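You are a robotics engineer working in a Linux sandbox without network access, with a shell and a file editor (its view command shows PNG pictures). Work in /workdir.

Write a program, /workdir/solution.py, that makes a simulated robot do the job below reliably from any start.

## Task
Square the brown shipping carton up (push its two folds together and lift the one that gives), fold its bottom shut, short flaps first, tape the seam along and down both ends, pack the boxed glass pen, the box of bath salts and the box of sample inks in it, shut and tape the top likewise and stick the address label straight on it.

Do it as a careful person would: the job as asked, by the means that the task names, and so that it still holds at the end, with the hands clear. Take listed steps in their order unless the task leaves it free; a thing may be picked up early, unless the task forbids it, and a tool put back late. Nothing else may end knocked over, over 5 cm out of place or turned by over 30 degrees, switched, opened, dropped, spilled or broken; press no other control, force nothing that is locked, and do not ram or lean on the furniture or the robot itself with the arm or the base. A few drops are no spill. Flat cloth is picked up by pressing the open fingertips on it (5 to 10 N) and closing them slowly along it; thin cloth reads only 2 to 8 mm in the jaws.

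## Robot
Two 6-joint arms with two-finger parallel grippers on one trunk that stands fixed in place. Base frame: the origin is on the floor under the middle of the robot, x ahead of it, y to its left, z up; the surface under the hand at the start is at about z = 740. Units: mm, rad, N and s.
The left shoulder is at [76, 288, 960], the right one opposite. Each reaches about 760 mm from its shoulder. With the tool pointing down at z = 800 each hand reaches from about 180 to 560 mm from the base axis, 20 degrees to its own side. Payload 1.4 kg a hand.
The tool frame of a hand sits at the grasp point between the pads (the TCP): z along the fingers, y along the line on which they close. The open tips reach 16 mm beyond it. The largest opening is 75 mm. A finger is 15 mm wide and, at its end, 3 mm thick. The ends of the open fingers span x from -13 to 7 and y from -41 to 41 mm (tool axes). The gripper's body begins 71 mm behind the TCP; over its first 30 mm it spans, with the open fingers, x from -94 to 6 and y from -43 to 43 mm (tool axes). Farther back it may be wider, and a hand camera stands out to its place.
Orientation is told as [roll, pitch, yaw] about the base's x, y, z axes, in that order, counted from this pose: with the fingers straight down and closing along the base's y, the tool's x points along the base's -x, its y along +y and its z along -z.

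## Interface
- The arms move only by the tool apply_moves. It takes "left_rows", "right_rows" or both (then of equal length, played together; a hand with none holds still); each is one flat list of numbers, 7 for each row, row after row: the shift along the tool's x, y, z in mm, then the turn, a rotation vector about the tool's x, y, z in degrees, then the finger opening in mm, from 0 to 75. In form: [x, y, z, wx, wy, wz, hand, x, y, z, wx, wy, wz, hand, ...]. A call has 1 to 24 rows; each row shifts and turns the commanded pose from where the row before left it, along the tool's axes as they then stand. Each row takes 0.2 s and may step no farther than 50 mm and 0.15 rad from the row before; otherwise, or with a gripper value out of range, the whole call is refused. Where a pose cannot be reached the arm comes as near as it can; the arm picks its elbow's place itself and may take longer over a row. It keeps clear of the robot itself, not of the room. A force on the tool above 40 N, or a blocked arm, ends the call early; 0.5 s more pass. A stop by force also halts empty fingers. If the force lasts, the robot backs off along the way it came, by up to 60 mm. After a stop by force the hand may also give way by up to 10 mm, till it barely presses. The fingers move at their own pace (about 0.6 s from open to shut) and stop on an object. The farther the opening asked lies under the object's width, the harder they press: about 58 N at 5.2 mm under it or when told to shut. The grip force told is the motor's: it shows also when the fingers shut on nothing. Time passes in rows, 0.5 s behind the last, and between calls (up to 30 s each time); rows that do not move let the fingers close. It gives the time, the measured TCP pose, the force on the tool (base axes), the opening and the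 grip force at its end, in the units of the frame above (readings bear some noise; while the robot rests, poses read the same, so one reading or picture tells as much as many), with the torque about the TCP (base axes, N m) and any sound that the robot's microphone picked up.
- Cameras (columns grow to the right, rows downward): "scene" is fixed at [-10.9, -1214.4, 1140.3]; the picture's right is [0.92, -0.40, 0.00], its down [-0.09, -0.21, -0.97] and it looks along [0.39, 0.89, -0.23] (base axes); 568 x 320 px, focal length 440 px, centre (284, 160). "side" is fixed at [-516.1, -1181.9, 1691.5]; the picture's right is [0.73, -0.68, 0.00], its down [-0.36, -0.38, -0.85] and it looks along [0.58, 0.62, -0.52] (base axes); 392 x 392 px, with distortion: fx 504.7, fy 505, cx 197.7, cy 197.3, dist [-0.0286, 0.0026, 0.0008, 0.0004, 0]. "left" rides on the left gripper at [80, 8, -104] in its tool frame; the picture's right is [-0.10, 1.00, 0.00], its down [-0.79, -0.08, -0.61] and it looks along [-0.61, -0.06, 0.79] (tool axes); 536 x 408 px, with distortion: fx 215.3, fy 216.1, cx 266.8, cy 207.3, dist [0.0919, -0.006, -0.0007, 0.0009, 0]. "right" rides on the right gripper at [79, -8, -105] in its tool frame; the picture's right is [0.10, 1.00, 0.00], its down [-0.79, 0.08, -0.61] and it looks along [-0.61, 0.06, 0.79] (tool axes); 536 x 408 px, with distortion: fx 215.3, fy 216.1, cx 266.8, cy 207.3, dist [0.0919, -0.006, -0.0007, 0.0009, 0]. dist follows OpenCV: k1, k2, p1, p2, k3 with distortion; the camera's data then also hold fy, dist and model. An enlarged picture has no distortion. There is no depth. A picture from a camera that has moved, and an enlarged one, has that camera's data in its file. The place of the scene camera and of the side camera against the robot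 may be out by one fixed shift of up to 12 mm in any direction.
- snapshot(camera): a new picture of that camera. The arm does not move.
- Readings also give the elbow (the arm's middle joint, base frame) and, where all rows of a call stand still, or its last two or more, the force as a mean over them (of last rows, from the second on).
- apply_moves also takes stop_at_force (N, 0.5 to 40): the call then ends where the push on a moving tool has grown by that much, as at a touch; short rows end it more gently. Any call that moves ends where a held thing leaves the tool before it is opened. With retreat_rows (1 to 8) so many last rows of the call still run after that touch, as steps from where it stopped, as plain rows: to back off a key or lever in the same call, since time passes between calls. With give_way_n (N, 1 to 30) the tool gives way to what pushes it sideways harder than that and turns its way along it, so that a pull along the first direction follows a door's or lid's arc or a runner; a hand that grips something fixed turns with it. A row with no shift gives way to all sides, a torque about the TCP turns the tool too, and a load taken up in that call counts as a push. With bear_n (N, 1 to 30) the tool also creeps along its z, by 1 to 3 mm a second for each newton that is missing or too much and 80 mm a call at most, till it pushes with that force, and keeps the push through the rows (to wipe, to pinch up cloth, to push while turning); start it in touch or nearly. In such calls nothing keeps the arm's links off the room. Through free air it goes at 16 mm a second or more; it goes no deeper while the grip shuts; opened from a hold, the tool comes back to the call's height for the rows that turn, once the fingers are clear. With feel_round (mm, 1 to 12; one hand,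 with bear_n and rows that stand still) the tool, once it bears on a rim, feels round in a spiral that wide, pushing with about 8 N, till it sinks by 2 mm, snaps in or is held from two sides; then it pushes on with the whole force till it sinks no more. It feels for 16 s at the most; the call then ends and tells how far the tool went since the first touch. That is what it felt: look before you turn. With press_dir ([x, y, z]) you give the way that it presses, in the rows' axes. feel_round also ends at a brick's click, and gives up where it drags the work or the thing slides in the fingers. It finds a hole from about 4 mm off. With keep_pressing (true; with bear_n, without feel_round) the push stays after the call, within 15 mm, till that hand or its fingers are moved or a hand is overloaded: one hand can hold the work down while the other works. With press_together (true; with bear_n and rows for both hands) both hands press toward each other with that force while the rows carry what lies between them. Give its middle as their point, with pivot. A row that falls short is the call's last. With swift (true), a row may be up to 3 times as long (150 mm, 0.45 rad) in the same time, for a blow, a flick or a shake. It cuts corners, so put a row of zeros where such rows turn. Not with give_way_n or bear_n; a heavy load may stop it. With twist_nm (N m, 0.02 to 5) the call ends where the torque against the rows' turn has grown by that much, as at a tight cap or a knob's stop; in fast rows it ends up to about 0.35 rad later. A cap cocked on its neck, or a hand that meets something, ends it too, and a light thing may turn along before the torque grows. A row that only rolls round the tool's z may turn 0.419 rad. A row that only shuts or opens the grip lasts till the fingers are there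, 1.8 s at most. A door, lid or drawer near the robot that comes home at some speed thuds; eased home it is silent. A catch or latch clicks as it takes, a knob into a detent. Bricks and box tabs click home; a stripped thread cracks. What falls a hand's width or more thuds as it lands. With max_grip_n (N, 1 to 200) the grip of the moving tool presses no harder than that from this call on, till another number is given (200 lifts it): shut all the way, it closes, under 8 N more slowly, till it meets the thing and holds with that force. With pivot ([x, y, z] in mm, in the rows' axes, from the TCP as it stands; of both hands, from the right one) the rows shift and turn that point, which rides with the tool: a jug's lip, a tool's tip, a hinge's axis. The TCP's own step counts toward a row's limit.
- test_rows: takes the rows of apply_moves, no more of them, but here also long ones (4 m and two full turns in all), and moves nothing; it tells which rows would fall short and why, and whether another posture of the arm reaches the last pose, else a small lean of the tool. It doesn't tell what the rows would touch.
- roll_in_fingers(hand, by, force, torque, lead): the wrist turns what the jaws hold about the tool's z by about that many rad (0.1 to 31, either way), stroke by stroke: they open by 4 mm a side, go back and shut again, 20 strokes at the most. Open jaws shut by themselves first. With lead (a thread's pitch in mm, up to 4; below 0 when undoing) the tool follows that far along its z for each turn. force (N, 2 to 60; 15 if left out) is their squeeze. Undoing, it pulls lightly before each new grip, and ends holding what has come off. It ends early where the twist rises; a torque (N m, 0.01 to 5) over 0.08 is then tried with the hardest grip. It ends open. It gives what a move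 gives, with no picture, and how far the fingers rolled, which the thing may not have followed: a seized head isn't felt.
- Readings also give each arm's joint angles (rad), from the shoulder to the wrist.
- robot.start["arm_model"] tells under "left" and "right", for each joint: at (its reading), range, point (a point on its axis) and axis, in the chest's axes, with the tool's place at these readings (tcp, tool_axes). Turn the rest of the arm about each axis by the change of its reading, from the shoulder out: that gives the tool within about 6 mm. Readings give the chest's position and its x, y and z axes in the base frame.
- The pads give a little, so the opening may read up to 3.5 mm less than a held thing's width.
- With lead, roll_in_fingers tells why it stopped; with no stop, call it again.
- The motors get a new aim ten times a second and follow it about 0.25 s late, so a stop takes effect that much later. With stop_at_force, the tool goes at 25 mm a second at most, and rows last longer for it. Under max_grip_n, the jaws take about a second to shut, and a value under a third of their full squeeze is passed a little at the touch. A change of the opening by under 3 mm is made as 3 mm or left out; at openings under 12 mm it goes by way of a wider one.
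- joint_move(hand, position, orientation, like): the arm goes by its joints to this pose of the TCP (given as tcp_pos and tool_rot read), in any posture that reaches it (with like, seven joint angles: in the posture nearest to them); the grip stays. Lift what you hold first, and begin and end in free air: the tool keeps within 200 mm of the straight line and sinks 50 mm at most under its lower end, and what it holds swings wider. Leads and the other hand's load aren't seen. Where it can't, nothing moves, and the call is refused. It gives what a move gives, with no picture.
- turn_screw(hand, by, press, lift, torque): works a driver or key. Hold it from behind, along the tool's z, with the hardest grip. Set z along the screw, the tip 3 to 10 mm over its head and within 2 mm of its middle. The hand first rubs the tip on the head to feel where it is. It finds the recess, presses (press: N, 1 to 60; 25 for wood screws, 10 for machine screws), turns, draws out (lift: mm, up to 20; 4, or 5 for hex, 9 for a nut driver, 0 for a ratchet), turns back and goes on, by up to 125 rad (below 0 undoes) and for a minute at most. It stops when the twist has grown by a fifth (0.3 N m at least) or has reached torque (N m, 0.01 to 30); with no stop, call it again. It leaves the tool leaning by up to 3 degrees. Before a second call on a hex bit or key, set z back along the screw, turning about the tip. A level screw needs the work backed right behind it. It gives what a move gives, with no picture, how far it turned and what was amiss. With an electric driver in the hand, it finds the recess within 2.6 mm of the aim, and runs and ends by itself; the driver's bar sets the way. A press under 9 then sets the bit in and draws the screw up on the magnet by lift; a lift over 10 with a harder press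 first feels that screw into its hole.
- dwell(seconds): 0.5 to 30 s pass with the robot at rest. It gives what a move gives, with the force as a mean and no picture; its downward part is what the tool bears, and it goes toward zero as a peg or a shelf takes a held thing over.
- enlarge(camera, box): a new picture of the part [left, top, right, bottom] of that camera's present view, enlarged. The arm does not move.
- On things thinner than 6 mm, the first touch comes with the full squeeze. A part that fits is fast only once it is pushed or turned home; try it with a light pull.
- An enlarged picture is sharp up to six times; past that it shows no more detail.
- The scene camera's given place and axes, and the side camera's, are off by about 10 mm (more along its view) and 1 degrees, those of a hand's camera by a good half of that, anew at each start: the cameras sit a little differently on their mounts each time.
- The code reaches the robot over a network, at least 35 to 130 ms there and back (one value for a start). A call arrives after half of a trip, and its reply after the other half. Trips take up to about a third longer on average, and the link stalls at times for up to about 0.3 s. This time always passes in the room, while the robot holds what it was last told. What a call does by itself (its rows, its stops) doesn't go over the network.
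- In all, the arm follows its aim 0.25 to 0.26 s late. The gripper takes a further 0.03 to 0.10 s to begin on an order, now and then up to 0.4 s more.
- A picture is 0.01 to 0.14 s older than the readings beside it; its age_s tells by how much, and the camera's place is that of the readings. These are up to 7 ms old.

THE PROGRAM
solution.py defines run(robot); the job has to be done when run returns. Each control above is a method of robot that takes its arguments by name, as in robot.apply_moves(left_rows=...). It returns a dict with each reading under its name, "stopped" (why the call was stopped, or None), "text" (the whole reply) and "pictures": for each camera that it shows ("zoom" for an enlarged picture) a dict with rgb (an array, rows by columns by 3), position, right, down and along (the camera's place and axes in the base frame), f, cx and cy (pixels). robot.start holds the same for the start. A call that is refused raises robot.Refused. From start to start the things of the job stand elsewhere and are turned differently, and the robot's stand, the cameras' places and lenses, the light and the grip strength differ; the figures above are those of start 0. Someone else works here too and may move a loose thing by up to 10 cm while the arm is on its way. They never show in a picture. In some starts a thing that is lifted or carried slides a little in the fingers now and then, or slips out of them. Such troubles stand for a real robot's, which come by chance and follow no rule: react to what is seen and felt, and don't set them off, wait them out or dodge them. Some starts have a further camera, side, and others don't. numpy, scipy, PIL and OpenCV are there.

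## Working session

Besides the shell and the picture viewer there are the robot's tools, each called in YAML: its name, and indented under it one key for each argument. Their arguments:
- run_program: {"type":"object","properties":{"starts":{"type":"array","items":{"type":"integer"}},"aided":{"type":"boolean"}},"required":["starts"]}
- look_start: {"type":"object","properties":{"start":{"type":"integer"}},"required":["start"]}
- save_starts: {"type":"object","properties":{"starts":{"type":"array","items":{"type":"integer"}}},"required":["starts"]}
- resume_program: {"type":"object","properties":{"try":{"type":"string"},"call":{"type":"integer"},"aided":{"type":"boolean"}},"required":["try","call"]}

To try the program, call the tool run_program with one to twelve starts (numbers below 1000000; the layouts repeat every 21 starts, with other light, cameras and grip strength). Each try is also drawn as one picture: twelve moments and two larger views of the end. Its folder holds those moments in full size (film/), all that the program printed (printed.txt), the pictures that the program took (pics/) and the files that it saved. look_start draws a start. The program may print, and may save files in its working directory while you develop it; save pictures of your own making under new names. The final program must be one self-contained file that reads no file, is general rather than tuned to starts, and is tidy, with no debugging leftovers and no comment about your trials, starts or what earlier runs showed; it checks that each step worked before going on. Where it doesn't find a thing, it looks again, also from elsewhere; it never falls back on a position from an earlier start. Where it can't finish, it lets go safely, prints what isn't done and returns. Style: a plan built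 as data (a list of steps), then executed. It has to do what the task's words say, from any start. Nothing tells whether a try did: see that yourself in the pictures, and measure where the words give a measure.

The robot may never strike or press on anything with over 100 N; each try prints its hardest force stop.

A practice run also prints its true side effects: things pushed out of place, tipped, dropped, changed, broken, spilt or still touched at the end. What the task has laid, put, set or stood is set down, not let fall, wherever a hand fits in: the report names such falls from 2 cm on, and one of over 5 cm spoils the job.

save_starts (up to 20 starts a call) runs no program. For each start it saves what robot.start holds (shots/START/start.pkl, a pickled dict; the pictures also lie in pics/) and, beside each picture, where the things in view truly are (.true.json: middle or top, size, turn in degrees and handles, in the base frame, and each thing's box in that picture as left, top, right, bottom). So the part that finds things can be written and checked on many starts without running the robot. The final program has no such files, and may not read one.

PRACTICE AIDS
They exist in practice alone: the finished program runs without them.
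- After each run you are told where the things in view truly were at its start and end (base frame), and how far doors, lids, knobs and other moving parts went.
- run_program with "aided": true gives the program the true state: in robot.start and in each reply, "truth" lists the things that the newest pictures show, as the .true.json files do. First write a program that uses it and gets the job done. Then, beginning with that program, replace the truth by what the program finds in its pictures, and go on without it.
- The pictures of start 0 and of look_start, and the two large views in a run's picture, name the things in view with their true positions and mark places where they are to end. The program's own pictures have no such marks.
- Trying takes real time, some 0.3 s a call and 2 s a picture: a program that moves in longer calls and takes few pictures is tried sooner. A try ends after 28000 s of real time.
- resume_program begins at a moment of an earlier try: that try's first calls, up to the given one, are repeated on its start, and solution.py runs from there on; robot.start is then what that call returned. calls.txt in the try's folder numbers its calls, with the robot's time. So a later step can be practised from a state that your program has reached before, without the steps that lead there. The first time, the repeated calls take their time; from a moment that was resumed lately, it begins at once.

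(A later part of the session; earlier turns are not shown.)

```bash
cd /workdir && ls && wc -l src/*.py && cat src/handling.py
```

```text
build.sh
dev
exp
pics
probe
runs
shots
solution.py
src
src_old_055
src_old_056
src_old_059
src_old_077
src_old_089
src_old_096
src_old_099
src_old_101
start0
surveys
tools
   259 src/arm.py
   151 src/calib.py
   113 src/cam.py
   171 src/carrying.py
   103 src/carton.py
   147 src/fit.py
   391 src/handling.py
   481 src/job.py
   251 src/kin.py
   100 src/label.py
    61 src/packing.py
   397 src/rig.py
   281 src/sight.py
   123 src/taping.py
    94 src/things.py
  3123 total
# ----------------------------------------------------------------------------------------------------------------------
# Handling the carton with the fingertips
# ----------------------------------------------------------------------------------------------------------------------


def downward_turns(count, rolls):
    """Orientations of a tool, spread evenly from straight down to a little above level."""
    k = np.arange(count) + 0.5
    heights, bearings = -1 + 1.15 * k / count, k * np.pi * (3 - np.sqrt(5))
    ways = np.column_stack([np.sqrt(1 - heights ** 2) * np.cos(bearings), np.sqrt(1 - heights ** 2) * np.sin(bearings), heights])
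    return np.array([axes(way, Z) @ rot(Z, roll) for way in ways for roll in np.arange(rolls) * 360 / rolls])


COARSE_TURNS, FINE_TURNS = downward_turns(90, 16), downward_turns(220, 16)
RISE = 20                                                         # how far over their middles the upright carton's walls are clamped
STEEPEST = 13                                                     # fingertips that point down farther slide on an upright wall
LEVEL_TURNS = np.array([axes(rot(Z, swing) @ rot(X, -pitch) @ Y, Z) @ rot(Z, roll)
                        for pitch in (8, STEEPEST) for swing in range(-44, 17, 4) for roll in range(0, 360, 20)])
TABLE_TOP = Box(pose(), [0, -2000, 0], [2000, 2000, TABLE])


def touching(point, normal, turns):
    """For each orientation, the tool's pose with which the fingertips touch a surface at this point."""
    depth = (-(normal @ turns) @ TIP_CORNERS.T).max(axis=-1)
    return poses_of(point + depth[..., None] * normal - turns @ TIP, turns)


def fingertip_layers(points, normals, lean, weight=1.0, turns=FINE_TURNS, steady=True, sliding=0.0):
    """The poses with which closed fingertips may touch each of these points, leaning by so much at most, and their costs.

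    A steady hand keeps its orientation. Sliding is the cost of a pose in which the fingertips slide on upright card."""
    leans = np.degrees(np.arccos(-normals @ turns[:, :, 2].T))
    allowed = leans < lean
    useful = allowed.all(axis=0) if steady else allowed.any(axis=0)
    slides = (normals[:, 2:] < 0.65) & (-turns[:, 2, 2] > np.sin(np.radians(STEEPEST)))
    return dict(layers=[touching(point, normal, turns[useful]) for point, normal in zip(points, normals)],
                costs=np.where(allowed, weight * (leans / 60) ** 2 + sliding * slides, np.inf)[:, useful], links=steady or None)


def paired_turns(rolls, leans):
    """Orientations with which both open fingertips touch a face that looks along y, and which may follow which."""
    turns = np.array([rot(Y, roll) @ axes(-Y, X) @ rot(Y, lean) for roll in rolls for lean in leans])
    roll, lean = np.divmod(np.arange(len(turns)), len(leans))
    return turns, (roll[:, None] == roll) & (np.abs(lean[:, None] - lean) <= 2), np.tile(leans, len(rolls))


Carry = namedtuple("Carry", "ways grips pushes end")
Bend = namedtuple("Bend", "ways bed phases")
Press = namedtuple("Press", "ways stages tracks pushes braces", defaults=[{}])
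Fold = namedtuple("Fold", "press wall_of sense angles")
Creasing = namedtuple("Creasing", "walls sense lean last place radii moments")
Touch = namedtuple("Touch", "tip tilt force opening", defaults=[0 * Z, 0])
Hold = namedtuple("Hold", "corner left right")
Phase = namedtuple("Phase", "holds settle wait", defaults=[False, 0])

DRAGS = [(lean, [x, y, 9], [190, -y, 12.5]) for lean in (30, 40) for x, y in ((-40, 0), (-80, 0), (-80, -40), (-80, 40))]
SET = 0.6                                                         # the share of a bend that a crease keeps
SHORT_FOLD = Creasing(SHORT_WALLS, 1, 80, 148, 0, ([0, 90, 148], [62, 56, 38]), ([17, 60, 90, 150], [350, 370, 260, 170]))
LONG_FOLD = Creasing(LONG_WALLS, 1, 80, 90, -20, ([0, 90], [60, 54]), ([14, 25, 55, 70, 90], [350, 430, 430, 340, 260]))
SPREADING = Creasing(LONG_WALLS, -1, 90, 20, 0, ([0, 20], [62, 62]), ([14, 25], [350, 430]))


def row_at(rows, place):
    """What lies at a place between rows."""
    k = min(int(place), len(rows) - 2)
    return (k + 1 - place) * np.array(rows[k]) + (place - k) * np.array(rows[k + 1])


def inward_and_up(normal):
    """The direction into a surface, and the one up its slope, which fades as the surface comes level."""
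    normal = unit(normal)
    slope = Z - normal[2] * normal
    return np.array([-normal, slope / max(np.linalg.norm(slope), 0.5)])


def stroke(creasing, start):
    """Rows of a flap's angle, the fingertips' distance from its crease and their force, for folding it on from an angle."""
    angles = np.linspace(start, creasing.last, 2 + int((creasing.last - start) / 18))
    radii, moments = np.interp(angles, *creasing.radii), np.interp(angles, *creasing.moments)
    return np.column_stack([angles, radii, moments * np.minimum((angles - start) / (15 + 0.4 * start), 1) / radii])


def at_folds(corner, share=1.0, left_off=(0, 0, 0), right_off=(0, 0, 0)):
    """The left fingertips on the table at the left fold, and the right ones pushing the right fold toward them."""
    sine, cosine, beyond = np.sin(np.radians(corner)), np.cos(np.radians(corner)), max(corner - 90, 0)
    fold = np.array([LENGTH / 2 + WIDTH * cosine + BOARD * sine + 5 - beyond / 15, 0, WIDTH * sine - 3.2 + beyond / 10])
    force = share * np.interp(corner, [5, 8, 12, 20, 30, 45, 60, 90], [24, 22, 19, 14, 10, 7, 5, 4])
    push, down = force * unit(fold + LENGTH / 2 * X), (2 + 0.15 * force) * (not np.any(left_off))
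    return Hold(corner, Touch(np.add([-117, 0, 1], left_off), np.interp(corner, [60, 100], [45, 57]), push * [1, 1, 0] - down * Z),
                Touch(fold + right_off, np.interp(corner, [0, 30, 80, 110], [0, -10, -10, 8]), -push))


def astride(corner, along=0.0, down=0.0, right_off=(0, 0, 0), left_off=(0, 0, 0), opening=32):
    """The right fingers astride the raised fold, one on the upper wall and one on the right wall; the left ones at the left fold."""
    tilt, slope = np.interp(corner, [104, 136], [-30, -10]), np.radians(max(corner, 60))
    half = rot(Y, -tilt) @ X * opening / 2
    fold = LENGTH / 2 * X + rot(Y, -corner) @ X * WIDTH + BOARD * np.array([1 / np.tan(slope / 2), 0, 2])
    on_wall = fold + 2 * half[2] * np.array([1 / np.tan(slope), 0, 1])
    return Hold(corner, at_folds(max(corner, 100), 0.7, left_off).left,
                Touch(on_wall - half + right_off, tilt, np.array([-along, 0, -down]), opening))


ASIDE = (-115, 0, 170)


def raising(corner):
    """The phases that push the two folds together until the walls lean past upright, and let them spring back."""
    def beyond(*angles):
        return [at_folds(max(angle, corner)) for angle in angles]
    return [Phase([at_folds(corner, 0, (-18, 0, 40), (15, 0, 48)), at_folds(corner, 0, (-7, 0, 0.5), (10, 0, 0))], settle=True),
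            Phase([at_folds(corner, 0)] + beyond(2, 5, 8, 13)),
            Phase(beyond(19, 24, 30, 42, 54)),
            Phase(beyond(66, 78, 90, 100, 108, 116), wait=12),
            Phase([at_folds(104, 0), at_folds(90, 0), at_folds(76, 0), at_folds(62, 0, (-12, 0, 3), (12, 0, 0)),
                   at_folds(62, 0, (-24, 0, 45), (17, 0, 50))])]


def overbending(corner, wait=15):
    """The phases that take the walls from their resting angle to their stop, from where they spring back square."""
    return [Phase([astride(corner, right_off=(12, 0, 34)), astride(corner, right_off=(11, 0, 6))], settle=True),
            Phase([astride(corner, 0, 1, (9, 0, 0)), astride(corner, 1, 1.5), astride((corner + 90) / 2, 3, 2.5), astride(90, 3.5, 3),
                   astride(102, 3.5, 4), astride(114, 1, 7.5)]),
            Phase([astride(114, 0.5, 7.5, left_off=off) for off in ((-26, 0, 10), (-62, 0, 60), ASIDE)]),
            Phase([astride(angle, 0, 7, left_off=ASIDE) for angle in (121, 128, 136)], wait=wait),
            Phase([astride(angle, 0, down, (4, 0, 0), ASIDE) for angle, down in ((125, 4), (114, 3), (102, 2), (90, 1))]
                  + [astride(90, 0, 0, off, ASIDE) for off in ((10, 0, 6), (14, 0, 36))])]


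class Handling:
    """What the two hands do with the carton."""

    def __init__(self, rig):
        self.rig, self.carton, self.guesses, self.bent = rig, None, [], []

    def place_carton(self, carton):
        self.carton = carton
        self.rig.obstacles["carton"] = carton.boxes()

    def expect(self, carton, *alternatives, bent=()):
        """Notes what the carton should be like after the next action, what else it may be like, and which flaps are bent."""
        self.guesses, self.bent = [carton, self.carton, *alternatives], bent

    def has_room(self, stages, margin=3.0):
        """Whether the carton keeps clear of all other things in these stages."""
        def apart(boxes, others):
            points = np.vstack([other.skeleton() for other in others])
            return all(box.distance(points).min() > max(margin - self.rig.squeeze, 1) for box in boxes)

        ours = [box for stage in stages for box in ([stage.hull()] if stage.corner < 100 else stage.boxes())]
        return apart(ours, self.rig.besides("carton")) and apart(self.rig.besides("carton"), ours)

    def go_to(self, ways, grips=None):
        """Takes the hands through free air to where their ways begin."""
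        self.rig.fingers(grips or dict.fromkeys(ways, 0))
        self.rig.gather({arm: way.qs[0] for arm, way in ways.items()})
        self.rig.settle(*ways, within=1.2)
        self.note("arrived")

    def plan_touches(self, tracks, stages, leans, away=((20, 0), (20, 0)), **limits):
        """Ways for the closed fingertips along rows of points and normals, leaning by so much at most.

        They begin and end away from the surface: off it and above it by the first of these pairs, and by the others in turn."""
        rows = [0, *range(len(stages)), *[-1] * (len(away) - 1)]
        offs, heights = np.array([away[0], *[(0, 0)] * len(stages), *away[1:]]).T
        wishes, touched = {}, [[TABLE_TOP, *stages[row].boxes()] for row in rows]
        for arm, track in tracks.items():
            points, normals = np.array(track)[rows].swapaxes(0, 1)
            points = points + offs[:, None] * normals + np.outer(heights, Z)
            lean = np.broadcast_to(leans[arm], len(stages))[rows, None]
            wishes[arm] = dict(**fingertip_layers(points, normals, lean, **limits), grip=0, ignore=("carton", "table"), room=4, touched=touched)
        return self.rig.plan_both(wishes)

    def plan_slide(self, carton, goal):
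        """How two fingertips drag the flat carton to another site, or None."""
        stages = [carton] + [carton.copy(frame) for frame in line([carton.frame, goal.frame], 40, 8)]
        for lean, *spots in DRAGS if self.has_room(stages[2:] + stages[-1:]) else ():
            tracks = {arm: np.array([apply(bed_of(stage), spot) for stage in stages]) for arm, spot in zip(self.rig.arms, spots)}
            ways = self.plan_touches({arm: [(point, Z) for point in track] for arm, track in tracks.items()}, stages, dict.fromkeys(tracks, lean))
            if ways:
                return Carry(ways, None, {arm: unit(track[-1] - track[0] + 1e-6) for arm, track in tracks.items()}, stages[-1])
        return None

    def slide(self, plan):
        rig, ways = self.rig, plan.ways
        self.expect(plan.end)
        self.go_to(ways)
        rig.straight({arm: way.poses[[1, 1]] for arm, way in ways.items()}, {arm: [0 * Z, -5 * Z] for arm in ways}, rows=3)
        rig.straight({arm: way.poses[2:-1] for arm, way in ways.items()}, {arm: 1.7 * plan.pushes[arm] - 5 * Z for arm in ways}, step=10)
        self.place_carton(plan.end)
        rig.straight({arm: way.poses[-2:] for arm, way in ways.items()}, rows=3)

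    def plan_bending(self, carton, phases):
        """How both hands' closed fingertips go through the holds of these phases on the lying carton, or None."""
        def hand(touch, pitch):
            turned = bed[:3, :3] @ rot(X, pitch) @ axes(rot(Y, -touch.tilt) @ -Z, -Y)
            return pose(apply(bed, touch.tip) - turned @ TIP, turned)
        bed, holds, pitches = bed_of(carton), [hold for phase in phases for hold in phase.holds], np.arange(-24, 49, 12)
        stages = [lying_carton(bed, hold.corner) for hold in holds]
        ways = self.has_room(stages[::2]) and self.rig.plan_both({
            arm: dict(layers=[[hand(getattr(hold, arm.name), pitch) for pitch in pitches] for hold in holds], costs=(pitches / 40) ** 2,
                      links=np.abs(pitches[:, None] - pitches) <= 12, grip=getattr(holds[0], arm.name).opening, ignore=("carton", "table"), room=2,
                      touched=[[TABLE_TOP, *stage.boxes()] for stage in stages])
            for arm in self.rig.arms})
        return Bend(ways, bed, phases) if ways else None

    def bend(self, plan):
        """Takes the fingertips through the phases, and checks that the carton keeps up with them."""
        rig, (ways, bed, phases), done = self.rig, plan, 0
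        self.expect(*(lying_carton(bed, corner) for corner in (phases[-1].holds[-1].corner + 3, 78, 48, 32, 16)))
        self.go_to(ways, {arm: getattr(phases[0].holds[0], arm.name).opening for arm in ways})
        for phase in phases:
            part, done = slice(done, done + len(phase.holds)), done + len(phase.holds)
            thrusts = {arm: [bed[:3, :3] @ getattr(hold, arm.name).force for hold in phase.holds] for arm in ways}
            rig.straight({arm: way.poses[part] for arm, way in ways.items()}, thrusts, rows=4)
            self.place_carton(lying_carton(bed, phase.holds[-1].corner))
            self.note("bent", phase.holds[-1].corner)
            if phase.settle:
                rig.settle(rig.right, within=0.6)
            if max(gap(arm.tool, arm.target)[0] for arm in ways) > 28:
                raise Trouble("the fingertips have slipped off the carton")
            if phase.wait:
                rig.call("dwell", seconds=phase.wait)

    def plan_tumble(self, carton, goal):
        """How the hands lift the carton between its short walls, turn it about its long axis and set it down, or None.

        The left hand's open fingertips turn it; it pivots on the closed fingertips of the right."""
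        rig = self.rig
        frames = [carton.copy(frame).rested().frame for frame in line([carton.frame, goal.frame], 70, 15)]
        frames = [carton.frame] * 2 + [shifted(frame, 20 * Z) for frame in [carton.frame] + frames] + frames[-1:] * 2
        stages = [carton.copy(frame) for frame in frames]
        if not self.has_room([carton.copy(frame) for frame in line(frames[3:], 25, 7.6)], 12):
            return None
        spot = np.array([0, BOARD / 2, RISE * (TOP in (carton.up, goal.up))])
        faces = {arm: np.array([stage.wall(carton.short_wall(arm.side)) for stage in stages]) @ pose(spot) for arm in rig.arms}
        for face in faces.values():
            face[[0, -1]] = face[[0, -1]] @ pose(22 * Y)
        turns, links, leans = paired_turns(np.arange(0, 360, 15), np.arange(-21, 29, 7))
        drives = faces[rig.left][:, None] @ touching(0 * Y, Y, turns)
        on_wall = spot[2] + 41 * np.abs(turns[:, 2, 1]) < HEIGHT / 2 - 10
        costs = np.where(on_wall & (-drives[..., 2, 2] <= np.sin(np.radians(STEEPEST))), (leans / 25) ** 2, np.inf)
        pivots = fingertip_layers(faces[rig.right][:, :3, 3], faces[rig.right][:, :3, 1], 36, 3, LEVEL_TURNS)
        scene = dict(ignore=("carton",), touched=[stage.boxes() for stage in stages])
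        ways = rig.plan_both({rig.left: dict(layers=drives, costs=costs, links=links, grip=75, **scene), rig.right: dict(**pivots, grip=0, **scene)})
        pushes = {arm: -face[:, :3, 1] for arm, face in faces.items()}
        return Carry(ways, {rig.left: 75, rig.right: 0}, pushes, stages[-1]) if ways else None

    def tumble(self, plan, force=9.0):
        rig, (ways, grips, pushes, end) = self.rig, plan
        self.expect(end, self.carton.at(end.site))
        self.go_to(ways, grips)
        rig.straight({arm: shifted(way.poses[1], 2 * pushes[arm][1]) for arm, way in ways.items()}, rows=5)
        rig.straight({arm: way.poses[1] for arm, way in ways.items()}, {arm: force * pushes[arm][1] for arm in ways}, rows=4)
        self.note("clamped")
        rig.straight({arm: way.poses[2:-1] for arm, way in ways.items()}, {arm: force * pushes[arm][2:-1] for arm in ways}, step=12, degrees=3)
        self.note("carried")
        self.place_carton(end)
        rig.straight({arm: way.poses[-2:] for arm, way in ways.items()}, rows=4)

    def bear(self, plan, places, extras, share=1.0):
        """Takes the fingertips to places on their ways, counted in stages, with a share of their pushes and of some extra ones."""
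        goals, forces = {}, {}
        for arm, place in places.items():
            k, poses = min(int(place), len(plan.stages) - 2), plan.ways[arm].poses
            goals[arm] = blend(poses[k + 1], poses[k + 2], place - k)
            forces[arm] = share * (row_at(plan.pushes[arm], place) + extras[arm] @ inward_and_up(row_at(plan.tracks[arm], place)[1]))
        self.rig.straight(goals, forces, rows=2)

    def work_along(self, plan, parts, within, hold=0):
        """Takes the fingertips through the stages in so many steps each, pushing into the card and up along it as hard as it takes to
        keep within so many mm of their ways. Gives the place that they have got to and their extra pushes."""
        self.go_to(plan.ways)
        extras, last = dict.fromkeys(plan.ways, np.zeros(2)), len(plan.stages) - 1
        for place in [*np.linspace(0, last, int(last * parts) + 1), *[last] * hold]:
            bracing = [arm for arm, since in plan.braces.items() if place > since]
            extras.update(dict.fromkeys(bracing, np.zeros(2)))
            ways = {arm: inward_and_up(row_at(plan.tracks[arm], place)[1]) for arm in extras if arm not in bracing}
            for _ in range(4 if place == last else 6):
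                self.bear(plan, dict.fromkeys(extras, place), extras)
                lags = np.array([ways[arm] @ arm.lag() for arm in ways])
                lags[:, 1] -= np.clip(lags[:, 1], -3, 3)
                for arm, lag in zip(ways, lags):
                    extras[arm] = np.clip(extras[arm] + 0.6 * lag * [arm.stiffness(ways[arm][0]), arm.stiffness(Z)], [-5, -3], [9, 5])
                self.note("borne", place, *(arm.thrust for arm in self.rig.arms))
                if np.abs(lags).max() < within / 2 if place == last else max(lags.max(), -lags[:, 1].min()) < within:
                    break
            if lags[:, 0].max() > 12 or max(np.linalg.norm(arm.lag()) for arm in ways) > 22:
                return place - 0.01, extras
            if place == last and hold:
                self.rig.call("dwell", seconds=2)
        return last, extras

    def pull_up(self, arms):
        """Takes hands that have lost their way on the carton straight up from where they are."""
        self.rig.straight({arm: arm.tool for arm in arms}, rows=2)
        for arm, _ in product(arms, range(3)):
            with suppress(Trouble):
                self.rig.straight({arm: shifted(arm.target, 25 * Z - 6 * unit((arm.target[:3, 3] - arm.chain.points[0]) * [1, 1, 0]))})

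    def plan_push(self, carton, goal):
        """How two fingertips push the standing carton toward another site, or None.

        They slide on its walls. So they either shove it crosswise by a long wall, or move it lengthwise and turn it by its short walls;
        where these are out of reach, they guide or turn it between its long walls."""
        def between_long_walls(lever):
            leftward = np.sign(seam_of(carton)[1, 1]) * Y
            return {arm: (arm.side * ((WIDTH / 2 + BOARD) * leftward + lever * np.cross(Z, leftward)), arm.side * leftward) for arm in arms}

        turning, arms = goal.site[2] - carton.site[2], self.rig.arms
        midway = seam_of(carton.at((carton.site + goal.site) / 2))
        lengthwise, crosswise, _ = (goal.site - carton.site) * [1, 1, 0] @ midway[:3, :3]
        normal, lever = -np.sign(crosswise) * Y, np.clip(140 * turning / (abs(lengthwise) + 1), -45, 45)
        shove = (abs(crosswise) / 6, crosswise * midway[:3, 1] + np.clip(turning, -abs(crosswise) / 2, abs(crosswise) / 2) * Z,
                 {arm: ((WIDTH / 2 + BOARD) * normal - 70 * arm.side * X, normal) for arm in arms})
        twirl = (max(abs(lengthwise) / 6, abs(turning) / 3), lengthwise * midway[:3, 0] + turning * Z,
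                 {arm: (-arm.side * ((LENGTH / 2 + BOARD) * X + lever * Y), -arm.side * X) for arm in arms})
        guide = (abs(crosswise) / 7, crosswise * midway[:3, 1], between_long_walls(0))
        swing = (min(abs(turning) / 15, 1), np.clip(turning, -30, 30) * Z, between_long_walls(60 * np.sign(turning)))
        for need, move, touches in sorted([shove, twirl, guide, swing], key=lambda choice: -choice[0]):
            stages = [carton] + [carton.copy(frame) for frame in line([carton.frame, carton.at(carton.site + move).frame], 30, 12)]
            tracks = {arm: [(apply(seam, point - 42 * Z), seam[:3, :3] @ normal) for seam in map(seam_of, stages)] for arm, (point, normal) in touches.items()}
            ways = need >= 1 and self.has_room(stages[1:]) and self.plan_touches(
                tracks, stages, dict.fromkeys(arms, 70), [(20, 0), (16, 0), (30, 130)], weight=2, turns=COARSE_TURNS, steady=False)
            if ways:
                return Press(ways, stages, tracks, dict.fromkeys(arms, np.zeros((len(stages), 3))))
        return None

    def push(self, plan):
        self.expect(plan.stages[-1])
        place, _ = self.work_along(plan, 2, 4)
        self.note("pushed")
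        self.rig.obstacles["carton"] = self.carton.boxes() + plan.stages[-1].boxes()
        if place < len(plan.stages) - 1:
            self.pull_up(plan.ways)
        else:
            self.rig.straight({arm: way.poses[-2:] for arm, way in plan.ways.items()})

    def plan_folding(self, carton, creasing):
        """How the closed fingertips fold two upper flaps, inward or outward by the sense of the creasing; or None.

        The short flaps are folded together; a tube that stands askew would collapse between sliding fingertips. Of the long ones, the
        first is folded while the other hand holds the carton low on the second flap, and the second while the first is held down."""
        askew = carton.up == BOTTOM and creasing is SHORT_FOLD and abs(carton.corner - 90) > 3
        carton, end, arms, sense = carton.copy(corner=90), carton.up, self.rig.arms, creasing.sense
        wall_of = {arm: carton.short_wall(arm.side) if creasing.walls == SHORT_WALLS else carton.long_wall(arm.side) for arm in arms}
        starts = {arm: np.clip(sense * carton.flaps[wall, end], -20, 80) for arm, wall in wall_of.items()}
        strokes = {arm: stroke(creasing, starts[arm] if creasing is LONG_FOLD else min(starts.values())) for arm in arms}
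        angles, tracks, pushes, braces, leans = {}, {}, {}, {}, dict.fromkeys(arms, creasing.lean)
        if creasing is LONG_FOLD:
            second, leader = sorted(arms, key=lambda arm: starts[arm] - 8 * arm.side)
            holding = [[starts[second] + 1.4 * push, 34, push] for push in strokes[leader][:, 2] * np.cos(np.radians(strokes[leader][:, 0]))]
            holding[-1], count = [starts[second] - 12, 40, 0], len(strokes[second]) + 1
            braces[leader], leans[leader] = len(holding) - 1, [creasing.lean] * len(holding) + [36] * count
            strokes = {leader: np.vstack([strokes[leader], [[90, 54, 14]] * count]),
                       second: np.vstack([holding, [starts[second] - 8, 60, 0], strokes[second]])}
        for arm in arms:
            angles[arm], radii, forces = strokes[arm].T
            faces = np.array([carton.flap(wall_of[arm], end, sense * angle) for angle in angles[arm]]) @ np.diag([1, sense, 1, 1])
            tracks[arm] = [(apply(face, [creasing.place * arm.side, BOARD / 2, radius]), face[:3, 1]) for face, radius in zip(faces, radii)]
            pushes[arm] = -faces[:, :3, 1] * forces[:, None]
        for arm, since in braces.items():
            pushes[arm][since:] -= pushes[self.rig.other(arm)][since:] * [1, 1, 0]
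        stages = [carton.folded([wall_of[arms[0]]], end, sense * ours).folded([wall_of[arms[1]]], end, sense * theirs)
                  for ours, theirs in zip(*angles.values())]
        ways = self.plan_touches(tracks, stages, leans, [(14, 0), (0, 0)], weight=4, turns=COARSE_TURNS, steady=False, sliding=15 * askew)
        return ways and Fold(Press(ways, stages, tracks, pushes, braces), wall_of, sense, angles)

    def fold(self, plan, hold=3):
        """Folds flaps step by step, holds them for their creases to set, and lets them spring back. Tells whether they went all the way."""
        (press, wall_of, sense, angles), carton = plan, self.carton
        flaps = [(wall, carton.up) for wall in wall_of.values()]
        self.expect(carton, bent=flaps)
        place, extras = self.work_along(press, 2.3, 6, hold)
        self.note("folded", place)
        places, backs = np.linspace(0, place, 200), {}
        for arm, wall in wall_of.items():
            passed = np.interp(places, range(len(press.stages)), angles[arm])
            resting = max(SET * passed[-1], sense * carton.flaps[wall, carton.up])
            backs[arm] = [max(places[passed <= angle], default=0) for angle in np.linspace(passed[-1], resting - 6, 5)[1:]]
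            carton = carton.folded([wall], carton.up, sense * resting)
        self.expect(carton, bent=flaps)
        if place < len(press.stages) - 1:
            self.pull_up(press.ways)
            return False
        for k, share in enumerate((0.6, 0.3, 0.1, 0)):
            self.bear(press, {arm: back[k] for arm, back in backs.items()}, extras, share)
        self.place_carton(carton)
        self.rig.straight({arm: shifted(arm.target, 22 * unit(0.7 * Z + row_at(press.tracks[arm], back[-1])[1])) for arm, back in backs.items()})
        with suppress(Trouble):
            self.rig.straight({arm: shifted(arm.target, 20 * Z) for arm in backs})
        return True
```

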